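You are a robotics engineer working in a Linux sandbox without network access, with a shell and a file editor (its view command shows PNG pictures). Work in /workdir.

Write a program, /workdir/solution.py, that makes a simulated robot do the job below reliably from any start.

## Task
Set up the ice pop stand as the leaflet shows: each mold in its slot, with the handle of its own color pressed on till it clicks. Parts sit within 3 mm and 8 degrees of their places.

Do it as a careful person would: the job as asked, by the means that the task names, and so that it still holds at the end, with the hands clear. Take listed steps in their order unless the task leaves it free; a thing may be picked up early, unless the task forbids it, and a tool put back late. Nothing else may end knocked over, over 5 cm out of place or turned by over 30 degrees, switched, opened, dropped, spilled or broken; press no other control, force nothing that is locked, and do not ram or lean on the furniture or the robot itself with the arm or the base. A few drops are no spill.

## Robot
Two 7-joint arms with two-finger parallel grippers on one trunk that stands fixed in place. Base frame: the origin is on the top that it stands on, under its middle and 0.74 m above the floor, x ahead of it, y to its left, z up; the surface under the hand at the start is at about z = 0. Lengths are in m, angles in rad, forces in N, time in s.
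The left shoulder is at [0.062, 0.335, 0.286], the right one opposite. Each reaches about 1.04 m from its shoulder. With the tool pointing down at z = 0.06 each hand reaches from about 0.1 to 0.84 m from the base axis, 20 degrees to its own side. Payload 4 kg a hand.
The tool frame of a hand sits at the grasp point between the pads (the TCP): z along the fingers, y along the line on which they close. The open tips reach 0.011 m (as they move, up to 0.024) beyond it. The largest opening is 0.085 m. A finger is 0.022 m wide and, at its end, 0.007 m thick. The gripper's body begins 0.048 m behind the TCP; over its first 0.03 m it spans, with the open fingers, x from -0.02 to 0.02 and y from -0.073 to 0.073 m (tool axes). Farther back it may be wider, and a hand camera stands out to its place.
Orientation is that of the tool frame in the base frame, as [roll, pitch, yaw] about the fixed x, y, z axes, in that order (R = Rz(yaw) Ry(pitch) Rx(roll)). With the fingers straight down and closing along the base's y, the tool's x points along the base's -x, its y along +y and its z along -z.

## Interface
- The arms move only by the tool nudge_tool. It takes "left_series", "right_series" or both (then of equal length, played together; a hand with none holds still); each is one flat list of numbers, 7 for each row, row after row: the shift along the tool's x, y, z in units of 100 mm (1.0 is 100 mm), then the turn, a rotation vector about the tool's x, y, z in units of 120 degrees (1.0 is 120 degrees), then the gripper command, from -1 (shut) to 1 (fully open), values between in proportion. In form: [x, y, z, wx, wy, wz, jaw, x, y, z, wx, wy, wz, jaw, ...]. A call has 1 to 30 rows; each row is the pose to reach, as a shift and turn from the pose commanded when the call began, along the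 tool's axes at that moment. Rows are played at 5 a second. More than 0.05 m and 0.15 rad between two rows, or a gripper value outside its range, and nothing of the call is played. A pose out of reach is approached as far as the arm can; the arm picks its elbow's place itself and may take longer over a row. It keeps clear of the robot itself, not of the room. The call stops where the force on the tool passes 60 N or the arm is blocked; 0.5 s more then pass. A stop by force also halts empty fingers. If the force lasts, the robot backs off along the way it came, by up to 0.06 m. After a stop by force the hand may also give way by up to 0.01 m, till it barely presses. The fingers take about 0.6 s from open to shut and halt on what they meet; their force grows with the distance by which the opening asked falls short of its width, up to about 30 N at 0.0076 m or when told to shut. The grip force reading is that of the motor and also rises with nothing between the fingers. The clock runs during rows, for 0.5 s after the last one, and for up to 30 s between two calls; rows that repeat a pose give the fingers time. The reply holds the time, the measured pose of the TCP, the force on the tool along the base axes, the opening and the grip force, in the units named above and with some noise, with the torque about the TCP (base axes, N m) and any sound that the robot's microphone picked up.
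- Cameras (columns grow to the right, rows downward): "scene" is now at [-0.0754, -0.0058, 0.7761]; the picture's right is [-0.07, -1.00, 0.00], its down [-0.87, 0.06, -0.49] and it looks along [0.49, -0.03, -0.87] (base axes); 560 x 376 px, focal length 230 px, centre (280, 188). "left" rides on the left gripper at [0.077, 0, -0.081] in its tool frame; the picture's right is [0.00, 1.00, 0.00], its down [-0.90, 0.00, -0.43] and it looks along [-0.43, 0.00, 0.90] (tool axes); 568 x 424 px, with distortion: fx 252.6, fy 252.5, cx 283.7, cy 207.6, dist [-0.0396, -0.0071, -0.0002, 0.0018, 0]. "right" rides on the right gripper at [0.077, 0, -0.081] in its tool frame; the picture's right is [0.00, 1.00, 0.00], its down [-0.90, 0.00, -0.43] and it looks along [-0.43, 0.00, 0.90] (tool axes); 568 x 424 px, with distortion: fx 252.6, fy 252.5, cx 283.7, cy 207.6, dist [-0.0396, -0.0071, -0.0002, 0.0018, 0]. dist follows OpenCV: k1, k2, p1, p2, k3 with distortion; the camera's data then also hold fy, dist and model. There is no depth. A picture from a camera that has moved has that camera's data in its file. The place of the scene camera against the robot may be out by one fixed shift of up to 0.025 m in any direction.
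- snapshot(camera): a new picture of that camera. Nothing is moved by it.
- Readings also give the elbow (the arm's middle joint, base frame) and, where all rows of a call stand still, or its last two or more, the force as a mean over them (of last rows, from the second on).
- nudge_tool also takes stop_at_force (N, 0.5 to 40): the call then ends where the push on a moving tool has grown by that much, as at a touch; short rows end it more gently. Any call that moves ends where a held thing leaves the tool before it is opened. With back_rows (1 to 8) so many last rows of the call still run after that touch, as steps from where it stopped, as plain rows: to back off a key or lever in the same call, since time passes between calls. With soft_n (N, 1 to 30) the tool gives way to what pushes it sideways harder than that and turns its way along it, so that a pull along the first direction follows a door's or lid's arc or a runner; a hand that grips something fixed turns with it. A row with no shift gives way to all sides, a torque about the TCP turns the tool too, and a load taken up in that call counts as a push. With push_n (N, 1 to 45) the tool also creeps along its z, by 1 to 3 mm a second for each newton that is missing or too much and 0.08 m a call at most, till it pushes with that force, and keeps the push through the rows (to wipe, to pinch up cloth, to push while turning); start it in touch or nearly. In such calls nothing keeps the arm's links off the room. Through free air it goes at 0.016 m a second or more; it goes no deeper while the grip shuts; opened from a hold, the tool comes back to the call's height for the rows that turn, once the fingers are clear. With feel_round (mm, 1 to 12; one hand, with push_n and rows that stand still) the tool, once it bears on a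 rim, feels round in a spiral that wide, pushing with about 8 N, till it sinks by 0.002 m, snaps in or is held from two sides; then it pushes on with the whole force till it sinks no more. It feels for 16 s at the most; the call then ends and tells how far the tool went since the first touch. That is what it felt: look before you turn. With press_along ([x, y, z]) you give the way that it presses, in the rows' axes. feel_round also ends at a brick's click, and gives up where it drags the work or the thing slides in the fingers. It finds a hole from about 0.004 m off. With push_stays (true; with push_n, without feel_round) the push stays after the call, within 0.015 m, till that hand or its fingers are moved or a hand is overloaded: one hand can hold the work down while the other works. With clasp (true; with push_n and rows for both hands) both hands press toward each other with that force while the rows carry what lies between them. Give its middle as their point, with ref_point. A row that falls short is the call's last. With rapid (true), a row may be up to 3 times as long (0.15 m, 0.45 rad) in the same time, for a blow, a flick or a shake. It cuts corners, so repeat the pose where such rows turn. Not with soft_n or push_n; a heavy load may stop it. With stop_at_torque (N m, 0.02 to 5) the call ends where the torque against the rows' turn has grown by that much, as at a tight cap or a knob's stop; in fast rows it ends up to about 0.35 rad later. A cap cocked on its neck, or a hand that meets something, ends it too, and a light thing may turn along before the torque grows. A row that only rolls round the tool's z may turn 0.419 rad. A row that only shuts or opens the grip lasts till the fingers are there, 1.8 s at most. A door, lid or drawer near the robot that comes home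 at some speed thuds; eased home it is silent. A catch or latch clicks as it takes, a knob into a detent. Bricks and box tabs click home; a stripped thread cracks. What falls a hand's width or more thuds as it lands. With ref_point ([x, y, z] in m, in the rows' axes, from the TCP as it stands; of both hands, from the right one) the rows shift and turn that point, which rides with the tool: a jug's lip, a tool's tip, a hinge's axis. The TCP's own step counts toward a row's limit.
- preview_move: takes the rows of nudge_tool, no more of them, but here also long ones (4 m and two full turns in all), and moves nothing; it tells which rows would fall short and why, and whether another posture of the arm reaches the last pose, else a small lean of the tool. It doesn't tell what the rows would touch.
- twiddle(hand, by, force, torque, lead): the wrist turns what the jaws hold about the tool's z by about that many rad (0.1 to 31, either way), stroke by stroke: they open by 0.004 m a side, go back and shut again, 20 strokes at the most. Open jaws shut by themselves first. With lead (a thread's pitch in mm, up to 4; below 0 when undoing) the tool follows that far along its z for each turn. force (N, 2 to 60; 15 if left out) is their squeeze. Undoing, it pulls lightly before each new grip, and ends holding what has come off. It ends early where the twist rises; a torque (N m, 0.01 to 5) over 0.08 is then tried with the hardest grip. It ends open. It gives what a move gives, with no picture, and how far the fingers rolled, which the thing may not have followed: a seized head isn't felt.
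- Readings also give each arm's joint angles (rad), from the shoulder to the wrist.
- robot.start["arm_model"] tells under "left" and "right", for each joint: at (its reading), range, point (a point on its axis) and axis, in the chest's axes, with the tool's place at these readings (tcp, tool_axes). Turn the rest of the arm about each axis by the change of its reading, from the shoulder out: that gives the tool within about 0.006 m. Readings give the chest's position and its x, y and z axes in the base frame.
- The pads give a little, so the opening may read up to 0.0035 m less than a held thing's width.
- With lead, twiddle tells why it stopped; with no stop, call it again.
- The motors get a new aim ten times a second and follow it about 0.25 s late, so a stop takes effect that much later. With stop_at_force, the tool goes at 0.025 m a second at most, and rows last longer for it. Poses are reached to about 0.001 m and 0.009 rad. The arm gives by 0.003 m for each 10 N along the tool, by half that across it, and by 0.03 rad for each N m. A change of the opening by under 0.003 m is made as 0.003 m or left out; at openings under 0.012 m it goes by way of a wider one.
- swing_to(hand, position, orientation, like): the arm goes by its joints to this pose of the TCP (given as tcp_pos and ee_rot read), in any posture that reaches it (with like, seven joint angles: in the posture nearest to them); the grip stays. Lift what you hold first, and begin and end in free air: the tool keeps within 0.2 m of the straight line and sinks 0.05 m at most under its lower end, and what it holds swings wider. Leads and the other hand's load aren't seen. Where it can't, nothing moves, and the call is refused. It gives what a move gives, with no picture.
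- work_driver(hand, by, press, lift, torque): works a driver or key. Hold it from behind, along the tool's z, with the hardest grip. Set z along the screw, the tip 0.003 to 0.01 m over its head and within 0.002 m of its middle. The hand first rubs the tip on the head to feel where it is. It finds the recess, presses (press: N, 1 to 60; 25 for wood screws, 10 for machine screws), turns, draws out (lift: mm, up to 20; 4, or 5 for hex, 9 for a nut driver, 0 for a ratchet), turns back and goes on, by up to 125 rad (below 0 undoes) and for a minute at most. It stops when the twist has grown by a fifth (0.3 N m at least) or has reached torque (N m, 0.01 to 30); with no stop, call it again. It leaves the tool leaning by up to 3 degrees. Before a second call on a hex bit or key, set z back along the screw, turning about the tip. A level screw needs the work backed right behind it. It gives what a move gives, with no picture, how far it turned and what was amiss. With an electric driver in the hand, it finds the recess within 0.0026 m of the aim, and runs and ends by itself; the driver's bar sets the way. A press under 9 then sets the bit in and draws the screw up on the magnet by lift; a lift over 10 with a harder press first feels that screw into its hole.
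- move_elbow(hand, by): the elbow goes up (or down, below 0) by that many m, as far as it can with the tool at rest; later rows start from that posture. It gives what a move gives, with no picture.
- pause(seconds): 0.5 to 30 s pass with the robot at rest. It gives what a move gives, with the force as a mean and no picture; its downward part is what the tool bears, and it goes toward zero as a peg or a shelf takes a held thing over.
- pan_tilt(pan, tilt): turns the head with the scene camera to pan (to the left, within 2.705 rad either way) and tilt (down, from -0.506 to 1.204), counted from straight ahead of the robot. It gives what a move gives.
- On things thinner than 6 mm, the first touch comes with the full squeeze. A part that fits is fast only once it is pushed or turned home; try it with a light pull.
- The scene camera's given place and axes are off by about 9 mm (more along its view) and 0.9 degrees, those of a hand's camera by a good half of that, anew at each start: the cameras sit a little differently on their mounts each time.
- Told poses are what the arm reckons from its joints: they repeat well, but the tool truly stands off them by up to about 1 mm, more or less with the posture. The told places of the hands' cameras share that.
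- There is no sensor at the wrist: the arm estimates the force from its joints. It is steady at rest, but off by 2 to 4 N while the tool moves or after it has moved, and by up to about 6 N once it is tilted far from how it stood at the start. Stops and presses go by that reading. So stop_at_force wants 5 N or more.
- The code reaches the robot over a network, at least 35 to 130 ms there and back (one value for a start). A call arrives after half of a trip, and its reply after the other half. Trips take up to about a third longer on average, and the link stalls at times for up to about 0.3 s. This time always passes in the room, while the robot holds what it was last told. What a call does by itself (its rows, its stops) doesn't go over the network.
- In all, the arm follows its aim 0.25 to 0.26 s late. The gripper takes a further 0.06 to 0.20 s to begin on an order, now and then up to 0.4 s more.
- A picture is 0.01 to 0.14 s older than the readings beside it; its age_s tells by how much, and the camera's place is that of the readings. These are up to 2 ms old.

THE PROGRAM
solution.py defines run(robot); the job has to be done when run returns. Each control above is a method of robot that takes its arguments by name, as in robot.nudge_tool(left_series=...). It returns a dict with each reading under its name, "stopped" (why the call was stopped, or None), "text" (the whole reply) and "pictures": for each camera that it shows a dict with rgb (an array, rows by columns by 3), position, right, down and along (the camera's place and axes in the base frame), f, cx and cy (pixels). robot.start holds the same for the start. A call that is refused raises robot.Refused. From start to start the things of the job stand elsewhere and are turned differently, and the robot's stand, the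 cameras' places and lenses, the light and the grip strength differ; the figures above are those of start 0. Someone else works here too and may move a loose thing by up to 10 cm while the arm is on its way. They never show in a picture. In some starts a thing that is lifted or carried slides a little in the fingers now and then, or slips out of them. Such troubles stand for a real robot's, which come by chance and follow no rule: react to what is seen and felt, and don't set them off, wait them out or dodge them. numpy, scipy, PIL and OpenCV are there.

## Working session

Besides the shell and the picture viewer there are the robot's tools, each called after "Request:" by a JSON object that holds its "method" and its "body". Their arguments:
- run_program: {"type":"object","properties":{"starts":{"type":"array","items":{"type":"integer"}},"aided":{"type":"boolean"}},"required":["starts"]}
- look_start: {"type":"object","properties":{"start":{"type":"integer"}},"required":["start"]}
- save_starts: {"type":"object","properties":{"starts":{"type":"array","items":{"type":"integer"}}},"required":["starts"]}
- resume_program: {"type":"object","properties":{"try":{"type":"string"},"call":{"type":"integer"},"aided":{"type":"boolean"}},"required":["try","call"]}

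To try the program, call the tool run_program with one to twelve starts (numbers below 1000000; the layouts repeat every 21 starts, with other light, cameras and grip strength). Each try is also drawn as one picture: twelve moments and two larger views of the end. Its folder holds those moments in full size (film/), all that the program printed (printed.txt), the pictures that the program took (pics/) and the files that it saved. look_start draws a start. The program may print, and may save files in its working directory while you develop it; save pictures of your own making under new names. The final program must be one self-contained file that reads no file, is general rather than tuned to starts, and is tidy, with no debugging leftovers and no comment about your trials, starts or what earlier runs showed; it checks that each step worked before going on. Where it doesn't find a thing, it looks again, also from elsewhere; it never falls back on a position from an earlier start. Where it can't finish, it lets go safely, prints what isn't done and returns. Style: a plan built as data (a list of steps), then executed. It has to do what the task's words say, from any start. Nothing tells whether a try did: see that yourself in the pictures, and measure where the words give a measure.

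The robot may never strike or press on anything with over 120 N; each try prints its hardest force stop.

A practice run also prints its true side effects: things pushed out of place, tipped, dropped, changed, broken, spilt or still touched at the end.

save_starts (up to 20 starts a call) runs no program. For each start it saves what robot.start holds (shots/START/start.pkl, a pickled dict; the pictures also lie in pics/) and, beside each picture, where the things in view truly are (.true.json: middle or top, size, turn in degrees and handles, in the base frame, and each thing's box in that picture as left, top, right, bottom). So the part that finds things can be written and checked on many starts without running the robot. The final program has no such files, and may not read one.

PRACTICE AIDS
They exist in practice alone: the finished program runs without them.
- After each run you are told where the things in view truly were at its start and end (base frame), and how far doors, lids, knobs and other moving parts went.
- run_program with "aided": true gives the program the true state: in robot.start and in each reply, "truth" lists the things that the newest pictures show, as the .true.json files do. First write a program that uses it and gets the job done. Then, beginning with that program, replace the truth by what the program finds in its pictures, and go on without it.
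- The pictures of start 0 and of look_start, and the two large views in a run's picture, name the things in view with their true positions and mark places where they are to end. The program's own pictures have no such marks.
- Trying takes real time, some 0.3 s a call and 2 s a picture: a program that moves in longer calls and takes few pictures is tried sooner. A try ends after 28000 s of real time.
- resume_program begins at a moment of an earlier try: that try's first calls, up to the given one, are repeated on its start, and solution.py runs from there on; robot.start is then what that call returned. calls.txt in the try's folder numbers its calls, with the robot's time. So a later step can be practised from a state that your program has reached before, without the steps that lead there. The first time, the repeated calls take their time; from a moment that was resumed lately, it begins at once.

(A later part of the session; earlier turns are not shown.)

```bash
cd /workdir && wc -l src/*.py && cat src/_head.py src/a_math.py src/b_shapes.py src/c_kin.py
```

```text
   12 src/_head.py
   87 src/a_math.py
  103 src/b_shapes.py
   65 src/c_kin.py
  254 src/d_arm.py
  166 src/e_view.py
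   58 src/f_stand.py
   79 src/g_fixtures.py
   30 src/h_colour.py
   53 src/h_kinds.py
  166 src/i_parts.py
   71 src/j_bench.py
   72 src/k_crew.py
  199 src/l_planner.py
  438 src/m_job.py
 1853 total
"""Sets up the ice pop stand as its leaflet shows."""

from collections import Counter, namedtuple
from contextlib import suppress
from functools import cache, cached_property, partial
from itertools import islice

import cv2
import numpy as np
from scipy import ndimage
from scipy.optimize import linear_sum_assignment
from scipy.spatial.transform import Rotation
# ---------------------------------------------------------------- geometry

MM = 0.001
X, Y, Z = np.eye(3)
RANDOM = np.random.default_rng(0)


class Trouble(Exception):
    """A step did not work out; it may be tried again after another look."""


class Impasse(Exception):
    """The job cannot be finished."""


class Refusal(Trouble):
    """The robot would not carry out a call."""


def unit(v):
    return v / np.maximum(np.linalg.norm(v, axis=-1, keepdims=True), 1e-12)


def frame(R=np.eye(3), p=(0, 0, 0)):
    """Homogeneous transforms from rotations and positions (both may be batches)."""
    R, p = np.asarray(R, float), np.asarray(p, float)
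    T = np.zeros(np.broadcast_shapes(R.shape[:-2], p.shape[:-1]) + (4, 4))
    T[..., :3, :3], T[..., :3, 3], T[..., 3, 3] = R, p, 1
    return T


def shift(p):
    return frame(p=p)


def turn(w):
    """Rotation matrices from rotation vectors."""
    w = np.asarray(w, float)
    return Rotation.from_rotvec(w.reshape(-1, 3)).as_matrix().reshape(w.shape + (3,))


def spin(axis, degrees):
    return frame(turn(np.multiply.outer(np.radians(degrees), axis)))


def rotvec(R):
    R = R[..., :3, :3]
    return Rotation.from_matrix(R.reshape(-1, 3, 3)).as_rotvec().reshape(R.shape[:-1])


def nudged(T, step):
    """T shifted by step[:3] and turned about its own origin by step[3:], in the outer frame."""
    return frame(turn(step[..., 3:]) @ T[..., :3, :3], T[..., :3, 3] + step[..., :3])


def difference(A, B):
    """The step that takes A to B."""
    w = rotvec(B[..., :3, :3] @ np.swapaxes(A[..., :3, :3], -1, -2))
    return np.concatenate([B[..., :3, 3] - A[..., :3, 3], w], -1)


def apart(A, B):
    """Distance (m) and angle (degrees) between two poses."""
    d = difference(A, B)
    return np.linalg.norm(d[..., :3], axis=-1), np.degrees(np.linalg.norm(d[..., 3:], axis=-1))


def inv(T):
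    R = np.swapaxes(T[..., :3, :3], -1, -2)
    return frame(R, -(R @ T[..., :3, 3:])[..., 0])


def carry(T, P):
    """Points P (n, 3) through the transforms T."""
    return P @ np.swapaxes(T[..., :3, :3], -1, -2) + T[..., None, :3, 3]


def grid(*axes):
    return np.stack(np.meshgrid(*axes, indexing="ij"), -1).reshape(-1, len(axes))


def wrap(angle):
    return (angle + np.pi) % (2 * np.pi) - np.pi


FLIP = spin(Z, 180)
DOWN = spin(Y, 180)
# ---------------------------------------------------------------- shapes

class Solids:
    """A set of boxes with rounded edges: poses, half sizes and rounding radii."""

    def __init__(self, T, half, radius):
        self.T, self.half, self.radius = T, half, radius

    @staticmethod
    def boxes(*spans):
        """From spans (x0, x1, y0, y1, z0, z1) in mm."""
        s = np.sort(np.array(spans, float).reshape(-1, 3, 2)) * MM
        return Solids(shift(s.mean(2)), np.diff(s)[..., 0] / 2, np.zeros(len(s)))

    @staticmethod
    def rod(a, b, radius):
        z = unit(b - a + 1e-9 * Z)
        x = unit(np.cross(z, X if abs(z[0]) < 0.7 else Y))
        T = frame(np.c_[x, np.cross(z, x), z], (a + b) / 2)
        return Solids(T[None], Z[None] * np.linalg.norm(b - a) / 2, np.array([radius]))

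    @staticmethod
    def join(sets):
        sets = [Solids.boxes(), *sets]
        return Solids(*(np.concatenate([getattr(s, k) for s in sets]) for k in ("T", "half", "radius")))

    def __add__(self, other):
        return Solids.join([self, other])

    def __getitem__(self, keep):
        return Solids(self.T[keep], self.half[keep], self.radius[keep])

    def at(self, T):
        return Solids(T @ self.T, self.half, self.radius)

    def local(self, P):
        R, p = self.T[:, :3, :3], self.T[:, :3, 3]
        return (P @ R.transpose(1, 2, 0).reshape(3, -1)).reshape(len(P), 3, len(p)) - np.einsum("bi,bij->jb", p, R)

    def gaps(self, P):
        """Signed distance of each point from each box."""
        d = np.abs(self.local(P)) - self.half.T
        return np.sqrt((np.maximum(d, 0) ** 2).sum(1)) + np.minimum(d.max(1), 0) - self.radius

    def distance(self, P, within=0.03):
        """Distance of the points (..., 3) from the nearest box; exact up to `within`."""
        flat = P.reshape(-1, 3)
        result = np.full(len(flat), float(within))
        cells = np.floor(flat / 0.08).astype(int) @ [1, 1000, 1000000] if len(flat) > 3000 else np.zeros(len(flat))
        order = np.argsort(cells, kind="stable")
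        for group in np.split(order, np.flatnonzero(np.diff(cells[order])) + 1) if len(flat) else ():
            low, high = flat[group].min(0), flat[group].max(0)
            near = self.gaps((low + high)[None] / 2)[0] < np.linalg.norm(high - low) / 2 + within
            if near.any():
                result[group] = np.minimum(self[near].gaps(flat[group]).min(1), within)
        return result.reshape(P.shape[:-1])

    def hide(self, eye, P, grow=0.0):
        """Whether each point is hidden from the eye by a box."""
        start, half = self.local(eye[None]), self.half.T + self.radius + grow
        ray = self.local(P) - start + 1e-12
        a, b = (-half - start) / ray, (half - start) / ray
        enter, leave = np.minimum(a, b).max(1), np.maximum(a, b).min(1)
        return ((enter < leave) & (enter < 1) & (enter > 0)).any(1)

    def skin(self, spacing):
        """Points on the faces of the boxes."""
        points = []
        for T, half, step in zip(self.T, self.half, np.broadcast_to(spacing, len(self.T))):
            g = grid(*(np.linspace(-1, 1, int(np.ceil(2 * h / step)) + 1) for h in half))
            points.append(carry(T, g[np.abs(g).max(1) > 0.999] * half))
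        return np.vstack(points)


def loft(*sections):
    """Corners of a convex body through rounded rectangles (half x, half y, corner radius, z), in mm."""
    angle = np.radians(np.add.outer([0, 90, 180, 270], [0, 30, 60, 90])).ravel()
    sx, sy = np.repeat([[1, -1, -1, 1], [1, 1, -1, -1]], 4, axis=1)
    return MM * np.vstack([np.c_[sx * (a - r) + r * np.cos(angle), sy * (b - r) + r * np.sin(angle), z + 0 * angle]
                           for a, b, r, z in sections])


def finger_tip(gap):
    """How far the finger tips reach beyond the TCP at this opening."""
    return np.sqrt(0.057 ** 2 - (gap / 2 - 0.0063) ** 2) - 0.033


def hand_solids(gap):
    """The gripper and its camera in the tool frame; the two pads come first."""
    g, t = gap / 2 / MM, finger_tip(gap) / MM
    finger = [(11, g, g + 7, t - 38, t), (8, g + 7, g + 13, t - 42, t - 6), (19.5, g + 1, g + 31, t - 58, t - 41),
              (19.5, g - 3, max(g + 32, 50), t - 74, t - 58), (19.5, 20, max(g + 32, 64), -92, t - 74)]
    spans = [(-x, x, side * y0, side * y1, z0, z1) for x, y0, y1, z0, z1 in finger for side in (1, -1)]
    return Solids.boxes(*spans, (-20, 20, -42, 42, -100, -48), (-36, 36, -36, 36, -200, -99),
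                        (-60, -28, -14, 14, -122, -82), (28, 76, -47, 47, -176, -131), (36, 100, -14, 14, -124, -82))


def hand_points(gap, coarse=False):
    return hand_solids(gap).skin(0.04 if coarse else MM * np.r_[[5.5] * 4, 11, 11, [20] * 9])


FULL_GAP = 0.0852
TRUNK = Solids.rod(0 * Z, 0.85 * Z, 0.052)
# ---------------------------------------------------------------- kinematics

class Chain:
    """Forward and inverse kinematics of one arm, from the robot's own arm model."""

    ROLLS = np.array([0, -0.45, 0.45, -0.9, 0.9, -1.35, 1.35])

    def __init__(self, model, chest):
        self.low, self.high = np.array(model["range"]).T
        self.axis = unit(np.array(model["axis"]) @ chest[:3, :3].T)
        self.point = carry(chest, np.array(model["point"]))
        self.tool = chest @ frame(Rotation.from_matrix(np.array(model["tool_axes"]).T).as_matrix(), model["tcp"])
        self.point, self.axis, self.tool = self.forward(-np.array(model["at"]))
        self.shoulder = np.r_[self.point[0, :2], self.point[1, 2]]
        self.upper, self.lower, self.reach = np.diff(np.r_[self.point[1::2, 2], self.tool[2, 3]])

    def forward(self, q):
        """Joint points, joint axes and tool pose for joint angles q (..., 7)."""
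        R, p = np.eye(3), np.zeros(3)
        points, axes = np.empty(q.shape + (3,)), np.empty(q.shape + (3,))
        for j, (axis, point) in enumerate(zip(self.axis, self.point)):
            points[..., j, :], axes[..., j, :] = R @ point + p, R @ axis
            K, a = np.cross(np.eye(3), axis), q[..., j, None, None]
            R = R @ (np.eye(3) + np.sin(a) * K + (1 - np.cos(a)) * (K @ K))
            p = points[..., j, :] - R @ point
        return points, axes, frame(R, p) @ self.tool

    def follow(self, q, T, rounds=3):
        """The least joint motion from q that brings the tool to T, and whether it gets there."""
        for k in range(rounds + 1):
            points, axes, tool = self.forward(q)
            error = difference(tool, T)
            if k == rounds:
                return q, (np.abs(error) < [MM, MM, MM, 0.005, 0.005, 0.005]).all(-1) & (self.slack(q) > 0.05)
            J = np.concatenate([np.cross(axes, tool[..., None, :3, 3] - points), axes], -1)
            step = J @ np.linalg.solve(np.swapaxes(J, -1, -2) @ J + 1e-4 * np.eye(6), error[..., None])
            q = q + np.clip(step[..., 0], -0.3, 0.3)

    def slack(self, q):
        return np.minimum(q - self.low, self.high - q).min(-1)

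    def postures(self, T):
        """Elbow-up solutions for the poses T (n, 4, 4): index of the pose and joint angles of each."""
        if not len(T):
            return np.zeros(0, int), np.zeros((0, 7))
        index, roll, side = grid(np.arange(len(T)), self.ROLLS, [1, -1]).T
        index = index.astype(int)
        w = T[index, :3, 3] - self.reach * T[index, :3, 2] - self.shoulder
        bend = ((w ** 2).sum(1) - self.upper ** 2 - self.lower ** 2) / (2 * self.upper * self.lower)
        elbow = np.arccos(np.clip(bend, -1, 1))
        vx, vy = self.lower * np.sin(elbow) * [np.cos(roll), np.sin(roll)]
        vz = self.upper + self.lower * np.cos(elbow)
        rise = w[:, 2] / np.hypot(vx, vz)
        lean = np.arccos(np.clip(rise, -1, 1)) - np.arctan2(vx, vz)
        swivel = np.arctan2(w[:, 1], w[:, 0]) - np.arctan2(vy, vx * np.cos(lean) + vz * np.sin(lean))
        arm = turn(np.outer(swivel, Z)) @ turn(np.outer(lean, Y)) @ turn(np.outer(roll, Z)) @ turn(np.outer(elbow, Y))
        M = np.swapaxes(arm, 1, 2) @ T[index, :3, :3] @ self.tool[:3, :3].T
        wrist = (np.arctan2(side * M[:, 1, 2], side * M[:, 0, 2]), side * np.arccos(np.clip(M[:, 2, 2], -1, 1)),
                 np.arctan2(side * M[:, 2, 1], -side * M[:, 2, 0]))
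        q = wrap(np.stack([swivel, lean, roll, elbow, *wrist], 1)) * np.sign(self.axis.sum(1))
        keep = (np.abs(bend) < 0.97) & (np.abs(rise) < 1) & (self.slack(q) > 0.03)
        if not keep.any():
            return index[keep], q[keep]
        q, good = self.follow(q[keep], T[index[keep]])
        return index[keep][good], q[good]
```

```bash
cd /workdir && cat src/d_arm.py
```

```text
# ---------------------------------------------------------------- one arm

class Arm:
    """Collision checks, routes and motions of one arm."""

    # Balls along upper arm, forearm and wrist: (link, share of its length, radius).
    BALLS = np.array([(0, .15, .062), (0, .3, .052), (0, .45, .05), (0, .6, .05), (0, .75, .056), (0, .88, .064),
                      (0, 1, .068), (1, .17, .062), (1, .34, .052), (1, .5, .046), (1, .67, .044), (1, .84, .052),
                      (1, 1, .056), (2, .15, .052), (2, .3, .044)])
    EFFORT = np.array([1.0, 1.2, 0.7, 0.8, 0.4, 0.5, 0.25])

    def __init__(self, name, link):
        self.name, self.link, self.other = name, link, None
        chest = frame(np.array(link.reading["chest axes"]).T, link.reading["chest position"])
        self.chain = Chain(link.reading["arm_model"][name], chest)
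        top = self.chain.shoulder
        self.column = Solids.rod(top * [1, 1, 0], top, 0.048) + Solids.rod(top - 0.05 * Z, top, 0.066)
        self.stump = self.column + Solids.rod(top, top + 0.15 * Z, 0.055)
        self.camera = Camera(name)
        self.mount = inv(self.pose) @ told_pose(link.reading["pictures"][name])
        self.jaw = 2 * self.gap / FULL_GAP - 1
        self.load, self.hold, self.width, self.way_back = None, None, None, []

    def read(self, key):
        return np.array(self.link.reading[f"{self.name}_{key}"], float)

    @property
    def q(self):
        return self.read("joint angles")

    @property
    def gap(self):
        return float(np.clip(self.read("finger_gap"), 0, FULL_GAP))

    @property
    def pose(self):
        return frame(Rotation.from_euler("xyz", self.read("ee_rot")).as_matrix(), self.read("tcp_pos"))

    def body(self, q=None):
        """The whole arm, fingers first, as it stands or in the posture q."""
        points, _, tool = self.chain.forward(self.q if q is None else q)
        shoulder, elbow, wrist = points[1::2]
        tool = self.pose if q is None else tool
        rods = [(shoulder, elbow, 0.055), (elbow, elbow, 0.068), (elbow, wrist, 0.05), (wrist, wrist, 0.056),
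                (wrist, wrist + 0.12 * tool[:3, 2], 0.044)]
        return Solids.join([hand_solids(self.gap).at(tool), self.column] + [Solids.rod(*rod) for rod in rods])

    def solids(self, q=None):
        """The arm and what it holds."""
        tool = self.pose if q is None else self.chain.forward(q)[2]
        return self.body(q) if self.load is None else self.body(q) + self.load.kind.solids.at(tool @ self.hold)

    def cargo(self):
        """Points on the hand and on what it holds, in the tool frame."""
        points = hand_points(self.gap, coarse=True)
        return points if self.load is None else np.vstack([points, carry(self.hold, self.load.kind.skin)])

    def room(self, q, world, cargo):
        """Free space (up to 0.03 m) round the arm and the given tool-frame points in the postures q (n, 7)."""
        points, _, tool = self.chain.forward(q)
        knots = np.concatenate([points[:, 1::2], tool[:, None, :3, 3]], 1)
        link, share, radius = self.BALLS.T
        link = link.astype(int)
        balls = knots[:, link] + share[:, None] * (knots[:, link + 1] - knots[:, link])
        hand = carry(tool, cargo)
        free = [world.distance(balls, 0.1) - radius, self.column.distance(balls[:, 8:], 0.1) - radius[8:],
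                (world + self.column).distance(hand)]
        outer, size = np.concatenate([balls[:, 12:], hand], 1), np.r_[radius[12:], np.zeros(len(cargo))]
        along = unit(knots[:, 1] - knots[:, 0])[:, None]
        rel = outer - knots[:, :1]
        rel = rel - along * np.clip((rel * along).sum(2, keepdims=True), 0, self.chain.upper)
        free.append(np.linalg.norm(rel, axis=2) - size - 0.055)
        return np.concatenate(free, 1).min(1)

    def strain(self, q):
        """A cost for postures near joint limits, with a straight wrist or with the elbow far out."""
        slack = np.minimum(q - self.chain.low, self.chain.high - q)
        return (3 * np.maximum(0.35 - slack, 0).sum(-1) + np.maximum(0.35 - np.abs(q[..., 5]), 0)
                + 0.25 * np.abs(q[..., 2]) + 0.4 * (q[..., 5] < 0))

    def travel(self, q, start=None):
        return np.linalg.norm((q - (self.q if start is None else start)) * self.EFFORT, axis=-1)

    def choices(self, poses, costs, world, need=0.015):
        """Free postures for the poses, cheapest first, each with the index of its pose."""
        index, q = self.chain.postures(poses)
        order = np.argsort(costs[index] + self.strain(q) + 0.5 * self.travel(q))
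        cargo = self.cargo()
        for some in np.array_split(order, len(order) // 40 + 1) if len(order) else ():
            for k in some[self.room(q[some], world, cargo) > need]:
                yield index[k], q[k]

    def ways(self, poses, costs, backs, world, need=0.008):
        """For the poses, cheapest first: their index and free postures from the shift `backs` away up to them."""
        for k, q in islice(self.choices(poses, costs, world, need), 150):
            path = self.trace(q, shift(backs[k]) @ poses[k], world, need)
            if path is not None:
                yield k, np.vstack([path[::-1], q])

    def route(self, goal, world, via=()):
        """Postures that lead to the goal by straight, free lines in joint space, over `via` if that will do.

        A load is carried low and without detours as far as that can be done.
        """
        if self.room(goal[None], world, self.cargo())[0] > 0:
            for leeway in (1, 3, 50) if self.load is not None else (50,):
                path = self.connect(goal, world, leeway * np.array([0.05, 0.05, 0.025]), via)
                if path is not None:
                    return path
        raise Trouble(f"no free route for the {self.name} arm")

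    def connect(self, goal, world, leeway, via):
        """A route on which the tool stays within `leeway` of the box between its two ends; None if none is found."""
        start, cargo = self.q, self.cargo()
        ends = np.array([start, goal])
        tight = np.minimum(self.room(ends, world, cargo) - 2 * MM, 0.02)
        low, high = np.sort(self.chain.forward(ends)[2][:, :3, 3], axis=0)

        def free(a, b):
            q = np.linspace(a, b, int(self.travel(b, a) / 0.03) + 2)
            need = np.minimum(np.min([t + 0.04 * self.travel(q, end) for t, end in zip(tight, ends)], 0), 0.02)
            tcp = self.chain.forward(q)[2][:, :3, 3]
            return (((tcp > low - leeway - Z) & (tcp < high + leeway)).all()
                    and all((self.room(q[k::4], world, cargo) >= need[k::4]).all() for k in (2, 0, 1, 3) if k < len(q)))

        def shortened(path):
            if len(path) < 3:
                return path[1:]
            k = next(k for k in range(len(path) - 1, 0, -1) if k == 1 or free(path[0], path[k]))
            return [path[k]] + shortened(path[k:])

        if all(map(free, [start, *via], [*via, goal])):
            return [*via, goal]
        trees = [[[start]], [[goal]]]
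        for k in range(240):
            grow, meet = trees[k % 2], trees[1 - k % 2]
            aim = start + RANDOM.random() * (goal - start) + RANDOM.normal(size=7) * (0.1 + k / 300) - [0, 0.2, 0, 0.2, 0, 0, 0]
            tool = self.chain.forward(aim)[2]
            tool[:3, 3] = np.clip(tool[:3, 3], low - leeway * [0.6, 0.6, 0], high + 0.6 * leeway)
            aim = np.clip(self.chain.follow(aim, tool)[0], self.chain.low + 0.15, self.chain.high - 0.15)
            branch = min(grow, key=lambda b: self.travel(aim, b[-1]))
            if self.room(aim[None], world, cargo)[0] < 0.02 or not free(branch[-1], aim):
                continue
            grow.append(branch + [aim])
            for mate in sorted(meet, key=lambda b: self.travel(aim, b[-1]))[:2]:
                if free(aim, mate[-1]):
                    return shortened((grow[-1] + mate[::-1])[::1 if k % 2 == 0 else -1])
        return None

    def trace(self, q, T, world, need=0.008, cargo=None):
        """The postures on the tool's straight way from the posture q to T; None unless it is free and within reach."""
        start = self.chain.forward(q)[2]
        step = difference(start, T)
        count = int(np.max(np.abs(step) / [0.025, 0.025, 0.025, 0.15, 0.15, 0.15])) + 1
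        path = []
        for k in range(1, count + 1):
            q, reached = self.chain.follow(q, nudged(start, step * k / count), 2)
            if not reached:
                return None
            path.append(q)
        path = np.array(path)
        return path if self.room(path, world, self.cargo() if cargo is None else cargo).min() > need else None

    def go(self, path):
        for q in path:
            self.swing(q)

    def swing(self, q, halvings=4):
        """Swings to the posture: in halves where the tool would stray from the straight line, by rows if refused."""
        start = self.q
        if self.travel(q) < 0.002:
            return
        line = self.chain.forward(np.linspace(start, q, 13))[2][:, :3, 3]
        bow = np.linalg.norm(line - np.linspace(line[0], line[-1], 13), axis=1).max()
        points, _, T = self.chain.forward(q)
        try:
            if bow > 0.12 or line[:, 2].min() < min(line[0, 2], line[-1, 2]) - 0.03:
                raise Refusal
            stopped = self.command("swing_to", hand=self.name, position=T[:3, 3].tolist(), like=q.tolist(),
                                   orientation=Rotation.from_matrix(T[:3, :3]).as_euler("xyz").tolist())
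        except Refusal:
            if halvings and self.travel(q) > 0.2:
                self.swing((start + q) / 2, halvings - 1)
                return self.swing(q, halvings - 1)
            stopped = self.slide(T)
        if stopped or apart(self.pose, T)[0] > 0.015 or np.linalg.norm(self.chain.forward(self.q)[0] - points, axis=1).max() > 0.06:
            raise Trouble(f"the {self.name} arm did not arrive")

    def slide(self, T, pace=0.02, **options):
        """Moves the tool straight to T, by `pace` a row; returns why it was stopped, if it was."""
        start = self.pose
        step = difference(start, T)
        count = int(max(np.linalg.norm(step[:3]) / pace, np.linalg.norm(step[3:]) / 0.1)) + 1
        for shares in np.array_split(np.arange(1, count + 1) / count, count // 30 + 1):
            rows = difference(np.eye(4), inv(self.pose) @ nudged(start, np.outer(shares, step)))
            rows = np.c_[rows / np.repeat([0.1, np.radians(120)], 3), np.full(len(rows), self.jaw)]
            stopped = self.command("nudge_tool", **{f"{self.name}_series": rows.ravel().tolist()}, **options)
            if stopped:
                return stopped
        return None

    def command(self, name, **arguments):
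        """A move, after which both hands must still hold what they held; returns why it was stopped, if it was."""
        stopped = self.link.call(name, **arguments)["stopped"]
        for arm in (self, self.other):
            if arm.load is not None and (abs(arm.gap - arm.width) > 0.5 * MM or "left the tool" in str(stopped)):
                arm.squeeze(arm.jaw > -1)
        return stopped

    def set_gap(self, gap):
        """Drives the fingers to this opening (0 shuts them with full force)."""
        self.jaw = float(np.clip(2 * gap / FULL_GAP - 1, -1, 1))
        self.link.call("nudge_tool", **{f"{self.name}_series": [0, 0, 0, 0, 0, 0, self.jaw] * 3})

    def squeeze(self, gently):
        """Renews the grip on the load, and raises if it is gone; squeezed hard, a tapered part can shoot out."""
        part = self.load
        if self.jaw > -1:
            self.set_gap(0)
        self.width = self.gap
        if self.width < MM:
            part.lose()
            raise Trouble(f"the {part.name} slipped out of the hand")
        if gently and part.kind is MOLD:
            self.set_gap(self.width - 1.2 * MM)

    def take(self, part, hold):
        if part.holder is not None:
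            part.holder.load = None
        self.load, self.hold, self.width, part.holder, part.installed = part, hold, self.gap, self, False

    def release(self):
        """Opens the fingers just enough to come clear of what they hold."""
        if self.load is not None:
            part = self.load
            part.place, part.holder, self.load = part.pose, None, None
        self.set_gap(self.gap + 0.012)


class Link:
    """The calls to the robot, its newest readings, and the count of clicks it has heard."""

    def __init__(self, robot):
        self.robot, self.reading, self.calls, self.clicks = robot, dict(robot.start), 0, 0

    def call(self, name, **arguments):
        self.calls += 1
        try:
            reply = getattr(self.robot, name)(**arguments)
        except self.robot.Refused as why:
            raise Refusal(f"{name} was refused: {why}")
        self.reading.update(reply)
        self.clicks += any(sound in str(reply.get("heard")) for sound in ("snap", "click"))
        return reply
```

```bash
cd /workdir && cat src/m_job.py
```

```text
# ---------------------------------------------------------------- keeping track of things

def note(*a): pass


class Scout:
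    """Finds the things on the table, and keeps what is known of them up to date."""

    def __init__(self, crew):
        self.crew, self.bench = crew, crew.bench
        self.first_sight, self.readings = None, []

    def find_table(self):
        crew, bench = self.crew, self.bench
        view = crew.snapshot(crew.head)
        stand, sure = Stand.match(view, (0.33, 0), (0.16, 0.32))
        table, also = match_table(view)
        if sure < 0.7 or also < 0.3:
            crew.link.call("pan_tilt", pan=RANDOM.uniform(-0.15, 0.15), tilt=1.1)
            for arm in crew.arms:
                arm.slide(shift(np.clip(arm.chain.shoulder[1] - arm.pose[1, 3], -0.1, 0.1) * Y) @ arm.pose)
            raise Trouble("the stand or the table is not in the picture")
        bench.stand, bench.table, self.first_sight = stand, table, stand
        crew.head.white = Stand.white([view], stand)

    def calibrate(self, name):
        """Learns where a hand's camera truly sits; the first such look also corrects the head's camera."""
        crew, bench, arm = self.crew, self.bench, getattr(self.crew, name)
        middle = bench.stand[:3, 3] + Stand.TOP * Z
        views = crew.looks(arm, middle, 0.22, 3, size=0.08, twist=-3)
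        views += crew.looks(arm, middle, 0.22, 2, views, size=0.08, twist=3)
        stand, agreement = Stand.calibrate(views, middle[:2])
        note("calibrated", name, difference(np.eye(4), arm.camera.fix) * U, place_of(stand) * [1e3, 1e3, 1], agreement, arm.camera.white * 100)
        if agreement.min() < 0.55:
            raise Trouble("the views of the stand do not agree")
        if bench.stand is self.first_sight:
            error = stand[:3, 3] - bench.stand[:3, 3]
            bench.table, crew.head.fix = shift(error) @ bench.table, shift(error @ told_pose(crew.link.robot.start["pictures"]["scene"])[:3, :3])
        bench.stand = stand

    def read_leaflet(self):
        """Reads which colour goes in which slot, with one hand's camera after the other."""
        crew, bench = self.crew, self.bench
        arm = crew.arms[1 - len(self.readings) % 2]
        panel = bench.table[:3, 3] + [0.17, -0.1, 0.07]
        self.readings.append(crew.look(arm, panel, 0.3, self.readings[-2:-1], along=unit(X - 0.7 * Z)))
        pose, colours, sure = Leaflet.read(self.readings[-1], bench.table[:2, 3] + [0.25, 0])
        note("leaflet", place_of(pose) * [1e3, 1e3, 1], colours, sure)
        if sure < (0.5 if len(self.readings) < 3 else 0.3):
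            raise Trouble("the leaflet cannot be read")
        bench.leaflet = pose
        for part in bench.parts:
            part.slot = colours.index(part.colour)

    def survey(self):
        """Finds the trays beside the stand, and all parts."""
        crew, bench = self.crew, self.bench
        trays, all_views = [], []
        for arm, side in ((crew.right, -1), (crew.left, 1)):
            middle = bench.table[:3, 3] + [-0.02, side * 0.29, 0.03]
            views = crew.looks(arm, middle, 0.3, 3, size=0.1)
            tray, sure = match_tray(views, middle[:2])
            note("tray", place_of(tray) * [1e3, 1e3, 1], sure)
            if sure < 0.3:
                raise Trouble("a tray is not to be seen")
            trays.append(tray)
            all_views += views
            bench.trays = [tray_solids(True).at(T) for T in trays]
            self.recognise(views)
        bench.leaflet = Leaflet.align(bench.leaflet, self.readings[-1:] + all_views, bench.things())
        self.find_lost(all_views)
        handles = [part.pose[:3, 3] for part in bench.parts if part.kind is HANDLE]
        with_posts = min(trays, key=lambda T: sum(np.linalg.norm(T[:3, 3] - spot) for spot in handles))
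        bench.trays = [tray_solids(T is with_posts).at(T) for T in trays]

    def recognise(self, views):
        """Searches the views for the lost parts, the handles first."""
        bench = self.bench
        for part in bench.lost()[::-1]:
            fit = part.search(views, bench.things(part), bench.on_table)
            if fit is not None and bench.on_table(fit.pose[None, :3, 3])[0]:
                note("search", part.name, fit.pose[:3, 3] * 1000, fit.pose[:3, 2], round(fit.support, 2), fit.hits)
                if fit.support > 0.6 and (fit.hits >= 20).sum() >= 2:
                    bench.settle(part, fit.pose)

    def find_lost(self, views=()):
        """Looks for lost parts: where their colour shows, where they were last seen, and all over the table."""
        crew, bench = self.crew, self.bench
        sweep = carry(bench.table, np.r_[grid([-0.42, -0.21, 0, 0.21, 0.42], [-0.2, 0.08], [0]), grid([-0.38, 0.38], [0.26], [0])])
        leads = [(0.2, part, part.last_seen) for part in bench.lost() if part.last_seen is not None]
        leads += [(2 + np.linalg.norm(spot - (spot if part.last_seen is None else part.last_seen)), part, spot)
                  for part in bench.lost() for spot in sweep]
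        visits = []

        def cost(option):
            (price, part, spot), arm = option
            again = sum(2.5 if arm is other else 0.6 for seen, other in visits if np.linalg.norm((spot - seen)[:2]) < 0.06)
            return price + again + 0.7 * crew.nearest(spot).index(arm) + (arm.camera.white.min() > 0.99)

        while bench.lost():
            if len(visits) > 36:
                raise Impasse(f"nowhere to be seen: {', '.join(part.name for part in bench.lost())}")
            for view in [*views, crew.snapshot(crew.head)]:
                leads += [(1.5 * abs(np.log10(area / 0.002)), part, spot) for part in bench.lost() for spot, area in part.glimpses(view)
                          if bench.on_table(spot[None])[0] and not bench.walls().hide(view.eye, spot[None])[0]]
            (price, _, spot), arm = min(((lead, arm) for lead in leads if lead[1].pose is None for arm in crew.arms), key=cost)
            visits.append((spot, arm))
            note("looking at", spot * 1000, arm.name, round(price, 2), [part.name for part in bench.lost()])
            views = []
            with suppress(Trouble):
                views = crew.looks(arm, np.r_[spot[:2] + RANDOM.normal(size=2) * 0.008, 0.03], 0.25, 3, size=0.07)
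                self.recognise(views)

    def check_around(self, target, views):
        """Brings the target and the loose parts near it up to date; raises if one is no longer where it was."""
        gone, middle = [], target.pose
        for part in self.bench.parts:
            if part.holder is None and part.pose is not None and not part.installed and apart(part.pose, middle)[0] < 0.2:
                fit = part.fit(part.pose, views, self.bench.things(part), Part.KNOWN)
                note("  around" if part is not target else "  target", part.name, difference(part.pose, fit.pose) * U, round(fit.support, 2), fit.sought)
                if fit.good:
                    part.place = fit.pose
                elif part.alarms < 4 and fit.sought.sum() > 25 if part is target else part.alarms < 2 and fit.refuted:
                    part.alarms += 1
                    part.lose()
                    gone.append(part.name)
        if gone:
            raise Trouble(f"no longer in place: {', '.join(gone)}")

    def check_hold(self, arm, views):
        """Measures how the part lies in the hand; raises if the views show something else."""
        part = arm.load
        fit = part.fit_held(views, self.bench.things(part))
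        note("  hold", part.name, difference(arm.hold, fit.pose) * U, round(fit.support, 2), fit.sought, round(arm.gap * 1000, 1))
        if fit.support > 0.45:
            arm.hold = fit.pose
        elif fit.sought.sum() > 30 and (fit.support < 0.25 or apart(arm.hold, fit.pose)[0] > 0.003):
            raise Trouble(f"the {part.name} cannot be made out in the hand")

    def check_stand(self, views):
        """Measures where the stand is; raises if it has been moved."""
        bench = self.bench

        def fit_from(T, spread, reaches):
            blockers = Solids.join(part.solids().at(T @ inv(bench.stand)) if part.installed else part.solids() for part in bench.parts)
            return Fit(T, views, partial(Stand.edges, blockers=blockers), spread, reaches)

        fit = fit_from(bench.stand, FLAT / 10, (6, 3, 2))
        note("  stand", difference(bench.stand, fit.pose) * U, round(fit.support, 2), fit.sought)
        if fit.support > 0.5:
            bench.move_stand(fit.pose)
        elif fit.sought.sum() > 40:
            patches = [(part.colour, carry(inv(bench.stand) @ part.pose, np.outer([0.02, 0.04], Z))) for part in bench.parts if part.installed]
            fit = fit_from(Stand.match(views[-1], bench.stand[:2, 3], (0.13, 0.13), patches)[0], FLAT, (12, 8, 5, 3, 2))
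            if fit.support > 0.5:
                bench.move_stand(fit.pose)
            raise Trouble("the stand is not where it was")

    def check_seated(self, part, views):
        """Raises if the views show that the part is not in its seat."""
        bench = self.bench
        fit = part.fit(bench.seat(part), views, bench.things(part), Part.KNOWN)
        note("  seated", part.name, difference(bench.seat(part), fit.pose) * U, round(fit.support, 2), fit.sought)
        bench.settle(part, fit.pose if fit.good else bench.seat(part))
        if not part.installed or (fit.support < 0.3 and fit.sought.sum() > 30 and part.alarms < 4):
            part.alarms += 1
            part.lose()
            raise Trouble(f"the {part.name} is not in its seat")


# ---------------------------------------------------------------- the job

class Job:
    """The steps of the job, and the handling of parts that they are made of."""

    TOUCH, PRESSES = 8, (20, 28, 36, 40)
    CALLS_PER_STEP = 900

    def __init__(self, robot):
        self.bench = Bench()
        self.crew = Crew(robot, self.bench)
        self.scout, self.planner = Scout(self.crew), Planner(self.crew)

    def back_out(self):
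        """Takes the hands back up the way they came."""
        for arm in self.crew.arms:
            if arm.load is None and arm.jaw == -1:
                arm.release()
            while arm.way_back:
                arm.slide(arm.way_back.pop())

    def grip(self, arm, part, grasp, floor=Solids.boxes()):
        """The last stretch to a grasp, by touch; checks that the fingers have shut on the expected width."""
        kind = part.kind
        target, width = part.pose @ kind.grasps[grasp], kind.widths[grasp]
        hold = target @ kind.holds[grasp]
        target = shift(max(1.5 * MM - hand_room(target[None], width[None], kind.openings[[grasp]], floor, ())[0], 0) * Z) @ target
        part.doubt(grasp)
        arm.slide(target @ NEAR)
        arm.way_back.append(arm.pose)
        arm.slide(target, 0.005, stop_at_force=self.TOUCH)
        note("  down", str(self.crew.link.reading["stopped"])[:18], difference(target, arm.pose) * U)
        if apart(arm.pose, target)[0] < 0.004:
            arm.set_gap(0)
            note("  shut", round(arm.gap * 1000, 1), round(width * 1000, 1), arm.read("ft_force"))
            if max(width - 0.005, MM) < arm.gap < width + 0.004:
                arm.take(part, inv(arm.pose) @ hold)
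                arm.way_back = []
                return
            arm.set_gap(kind.openings[grasp])
        if part.holder is None:
            part.lose()
        raise Trouble(f"the fingers did not get hold of the {part.name}")

    def pick_up(self, part, pick):
        crew, kind, arm = self.crew, part.kind, pick.arm
        note("pick", part.name, arm.name, round(pick.cost, 1), "width", round(kind.widths[pick.grasp] * 1000), round(kind.openings[pick.grasp] * 1000), "at", kind.grasps[pick.grasp][:3, 3] * 1000, "tool z", (part.pose @ kind.grasps[pick.grasp])[:3, 2], part.pose[:3, 3] * 1000)
        arm.set_gap(kind.openings[pick.grasp])
        crew.move(arm, pick.postures[0], pick.postures[::2])
        arm.way_back = [arm.pose]
        views = [crew.snapshot(arm.camera)]
        self.scout.check_around(part, views)
        arm.slide(part.pose @ kind.grasps[pick.grasp] @ NEAR)
        self.scout.check_around(part, views + [crew.snapshot(arm.camera)])
        self.grip(arm, part, pick.grasp, self.bench.ground())
        arm.way_back = [shift(lift) @ arm.pose for lift in pick.lifts[::-1]]
        arm.squeeze(gently=True)
        arm.slide(arm.way_back[-1], 0.008)
        arm.slide(arm.way_back[0])
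        arm.way_back = []
        self.scout.check_hold(arm, [crew.snapshot(arm.camera)])

    def hand_over(self, giver, grasp, goal, path):
        crew, part, taker = self.crew, giver.load, giver.other
        note("hand over at", giver.chain.forward(goal)[2][:3, 3] * 1000, giver.chain.forward(goal)[2][:3, 2], taker.chain.forward(path[-1])[2][:3, 2], part.kind.costs[grasp])

        def look():
            self.scout.check_hold(giver, [crew.snapshot(giver.camera), crew.snapshot(taker.camera)])
            if (grasp not in self.planner.takeovers(part, giver.hold, giver.gap)[0]
                    or taker.trace(taker.q, part.pose @ part.kind.grasps[grasp], self.bench.airspace()) is None):
                raise Trouble(f"the {part.name} has slid in the fingers")

        crew.move(giver, goal)
        taker.set_gap(part.kind.openings[grasp] + 0.005)
        crew.move(taker, path[0])
        taker.way_back = [taker.pose]
        look()
        taker.slide(part.pose @ part.kind.grasps[grasp] @ NEAR @ shift(-0.005 * Z))
        giver.squeeze(gently=False)
        look()
        self.grip(taker, part, grasp)
        giver.way_back = [giver.pose @ shift(-0.07 * Z)]
        giver.release()
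        taker.squeeze(gently=True)
        self.back_out()
        self.scout.check_hold(taker, [crew.snapshot(giver.camera), crew.snapshot(taker.camera)])

    def lay_aside(self, arm):
        """Puts the held part down on a free piece of the table."""
        part, path = arm.load, self.planner.resting_place(arm)
        if path is None:
            raise Trouble(f"there is no room to put the {part.name} down")
        note("lay aside", part.name, arm.chain.forward(path[-1])[2][:3, 3] * 1000)
        self.crew.move(arm, path[0], path[::2])
        arm.way_back = [arm.pose]
        arm.slide(arm.chain.forward(path[-1])[2], 0.005, stop_at_force=self.TOUCH)
        arm.release()
        part.lose()
        part.doubts[:] = 0
        arm.way_back.append(arm.pose @ NEAR)
        self.back_out()

    def put_in(self, arm, path):
        """Lowers the held part into its seat, correcting by sight on the way; a handle is pressed till it clicks."""
        crew, bench, scout, part = self.crew, self.bench, self.scout, arm.load

        def aim(height):
            return shift(height * Z) @ bench.seat(part, part.pose) @ inv(arm.hold)

        def height():
            return (part.pose - bench.seat(part))[2, 3]

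        def correct():
            view = crew.snapshot(arm.camera)
            scout.check_hold(arm, [view])
            scout.check_stand([view])
            if not self.planner.fits_in(part, aim(0)[None], arm.gap)[0] or arm.trace(arm.q, aim(0), self.planner.world(arm), 0) is None:
                raise Trouble(f"the {part.name} has slid in the fingers")
            arm.slide(aim(height()))
            return view

        crew.move(arm, path[0], path[::2])
        arm.way_back = [arm.pose]
        view = correct()
        if part.kind is HANDLE:
            scout.check_seated(part.twin, [view])
        arm.way_back.append(arm.pose)
        clicks = crew.link.clicks
        for pause in part.kind.pauses:
            if arm.slide(aim(pause), 0.005, stop_at_force=self.TOUCH):
                raise Trouble(f"the {part.name} met something")
            arm.squeeze(gently=False)
            correct()
        arm.slide(aim(-0.005), 0.005, stop_at_force=self.TOUCH)
        note("  seat", str(crew.link.reading["stopped"])[:18], difference(bench.seat(part, part.pose), part.pose) * U, arm.read("ft_force"))
        if height() > (0.006 if part.kind is MOLD else 0.012):
            raise Trouble(f"the {part.name} does not go in")
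        if part.kind is HANDLE:
            for force in self.PRESSES:
                if crew.link.clicks == clicks:
                    arm.slide(shift(-0.016 * Z) @ arm.pose, 0.002, stop_at_force=force)
                    note("  press", force, str(crew.link.reading["stopped"])[:18], difference(bench.seat(part, part.pose), part.pose) * U, arm.read("ft_force"), crew.link.clicks - clicks)
            if crew.link.clicks == clicks:
                raise Trouble(f"the {part.name} did not click")
            part.clicked = True
        arm.release()
        arm.way_back = [shift((arm.way_back[-1] - arm.pose)[2, 3] * Z) @ arm.pose]
        self.back_out()
        scout.check_seated(part, [crew.snapshot(arm.camera)])

    def examine(self, arm):
        """A second opinion, from the other hand's camera, on how a part is held; if that fails it is put down."""
        crew = self.crew
        arm.squeeze(gently=True)
        try:
            views = crew.looks(arm.other, arm.load.pose[:3, 3], 0.22, 2, size=0.02)
            self.scout.check_hold(arm, [crew.snapshot(arm.camera), *views])
        except Trouble:
            if arm.load is not None:
                self.lay_aside(arm)

    def fetch(self, parts):
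        """Picks up the first of the parts that is easy to reach; a neighbour that is in the way is laid aside."""
        self.scout.find_lost()
        picks = []
        for part in parts:
            pick = None if part.pose is None or part.installed else self.planner.pick(part)
            if pick is not None and pick.cost < 12:
                return self.pick_up(part, pick)
            picks.append((np.inf if pick is None else pick.cost, part, pick))
        cost, part, pick = min(picks, key=lambda option: option[0])
        for _, blocked, _ in picks if cost > 20 else ():
            for other in self.bench.neighbours(blocked):
                freed = self.planner.pick(blocked, other)
                away = self.planner.pick(other) if freed is not None and freed.cost < cost - 8 else None
                if away is not None:
                    self.pick_up(other, away)
                    return self.lay_aside(away.arm)
        if pick is not None:
            return self.pick_up(part, pick)
        if not all(part.installed for part in parts):
            for part in parts:
                part.lose()
            raise Trouble("no part of this step can be picked up")

    def deliver(self, arm):
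        """Takes the held part one stage on: into its seat, else to the other hand, else back to the table."""
        path = self.planner.way_in(arm, arm.load, arm.hold, arm.gap)
        if path is not None:
            return self.put_in(arm, path)
        meeting = self.planner.meeting(arm)
        return self.lay_aside(arm) if meeting is None else self.hand_over(arm, *meeting)

    def fill(self, kind, slots):
        """Installs the parts of one kind in these slots; a handle's mold comes first if it is missing."""
        parts = [part for slot in slots for part in self.bench.parts if part.kind is kind and part.slot == slot]
        for arm in self.crew.arms:
            if arm.load is not None:
                self.examine(arm)
        for _ in range(8 * len(parts)):
            waiting = [part for part in parts if not part.installed]
            waiting = [part.twin for part in waiting if kind is HANDLE and not part.twin.installed] or waiting
            arm = next((arm for arm in self.crew.arms if arm.load is not None), None)
            if not waiting:
                return
            if arm is None:
                self.fetch(waiting)
            elif arm.load in waiting:
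                self.deliver(arm)
            else:
                self.lay_aside(arm)
        raise Trouble("the parts do not get to their seats")

    def inspect(self):
        """Checks the finished stand from three sides, and makes good what is amiss."""
        self.fill(HANDLE, range(6))
        middle = self.bench.stand[:3, 3] + 0.08 * Z
        views = self.crew.looks(self.crew.arms[RANDOM.integers(2)], middle, 0.25, 3, size=0.08)
        self.scout.check_stand(views)
        for part in self.bench.parts:
            self.scout.check_seated(part, views)

    def withdraw(self):
        """Puts down whatever is still held, and takes the hands clear."""
        for arm in self.crew.arms:
            if arm.load is not None:
                self.lay_aside(arm)
        for arm in self.crew.arms if self.bench.table is not None else ():
            self.crew.make_way(arm)

    def attempt(self, title, action, tries):
        """Carries out one step, and tries again from a safe position after any trouble."""
        limit = self.crew.link.calls + self.CALLS_PER_STEP
        for _ in range(tries):
            try:
                self.back_out()
                action()
                return True
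            except (Trouble, Impasse) as trouble:
                print(f"{title}: {trouble}")
                if isinstance(trouble, Impasse) or self.crew.link.calls > limit:
                    break
        return False


def run(robot):
    job = Job(robot)
    scout, back_row, front_row = job.scout, (2, 1, 0), (5, 4, 3)
    plan = [
        ("find the table and the stand", scout.find_table, 4),
        ("calibrate the left hand's camera", partial(scout.calibrate, "left"), 4),
        ("calibrate the right hand's camera", partial(scout.calibrate, "right"), 4),
        ("read the leaflet", scout.read_leaflet, 6),
        ("find the trays and the parts", scout.survey, 3),
        ("put the back row's molds in", partial(job.fill, MOLD, back_row), 14),
        ("put the front row's molds in", partial(job.fill, MOLD, front_row), 14),
        ("press the back row's handles on", partial(job.fill, HANDLE, back_row), 16),
        ("press the front row's handles on", partial(job.fill, HANDLE, front_row), 16),
        ("check the finished stand", job.inspect, 6),
    ]
    while plan and job.attempt(*plan[0]):
        plan.pop(0)
    undone = [title for title, _, _ in plan]
    if not job.attempt("take the hands clear", job.withdraw, 4):
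        undone.append("take the hands clear")
    if undone:
        print("Not done:", "; ".join(undone))
        print("Not in place:", ", ".join(part.name for part in job.bench.parts if not part.installed) or "nothing")
```

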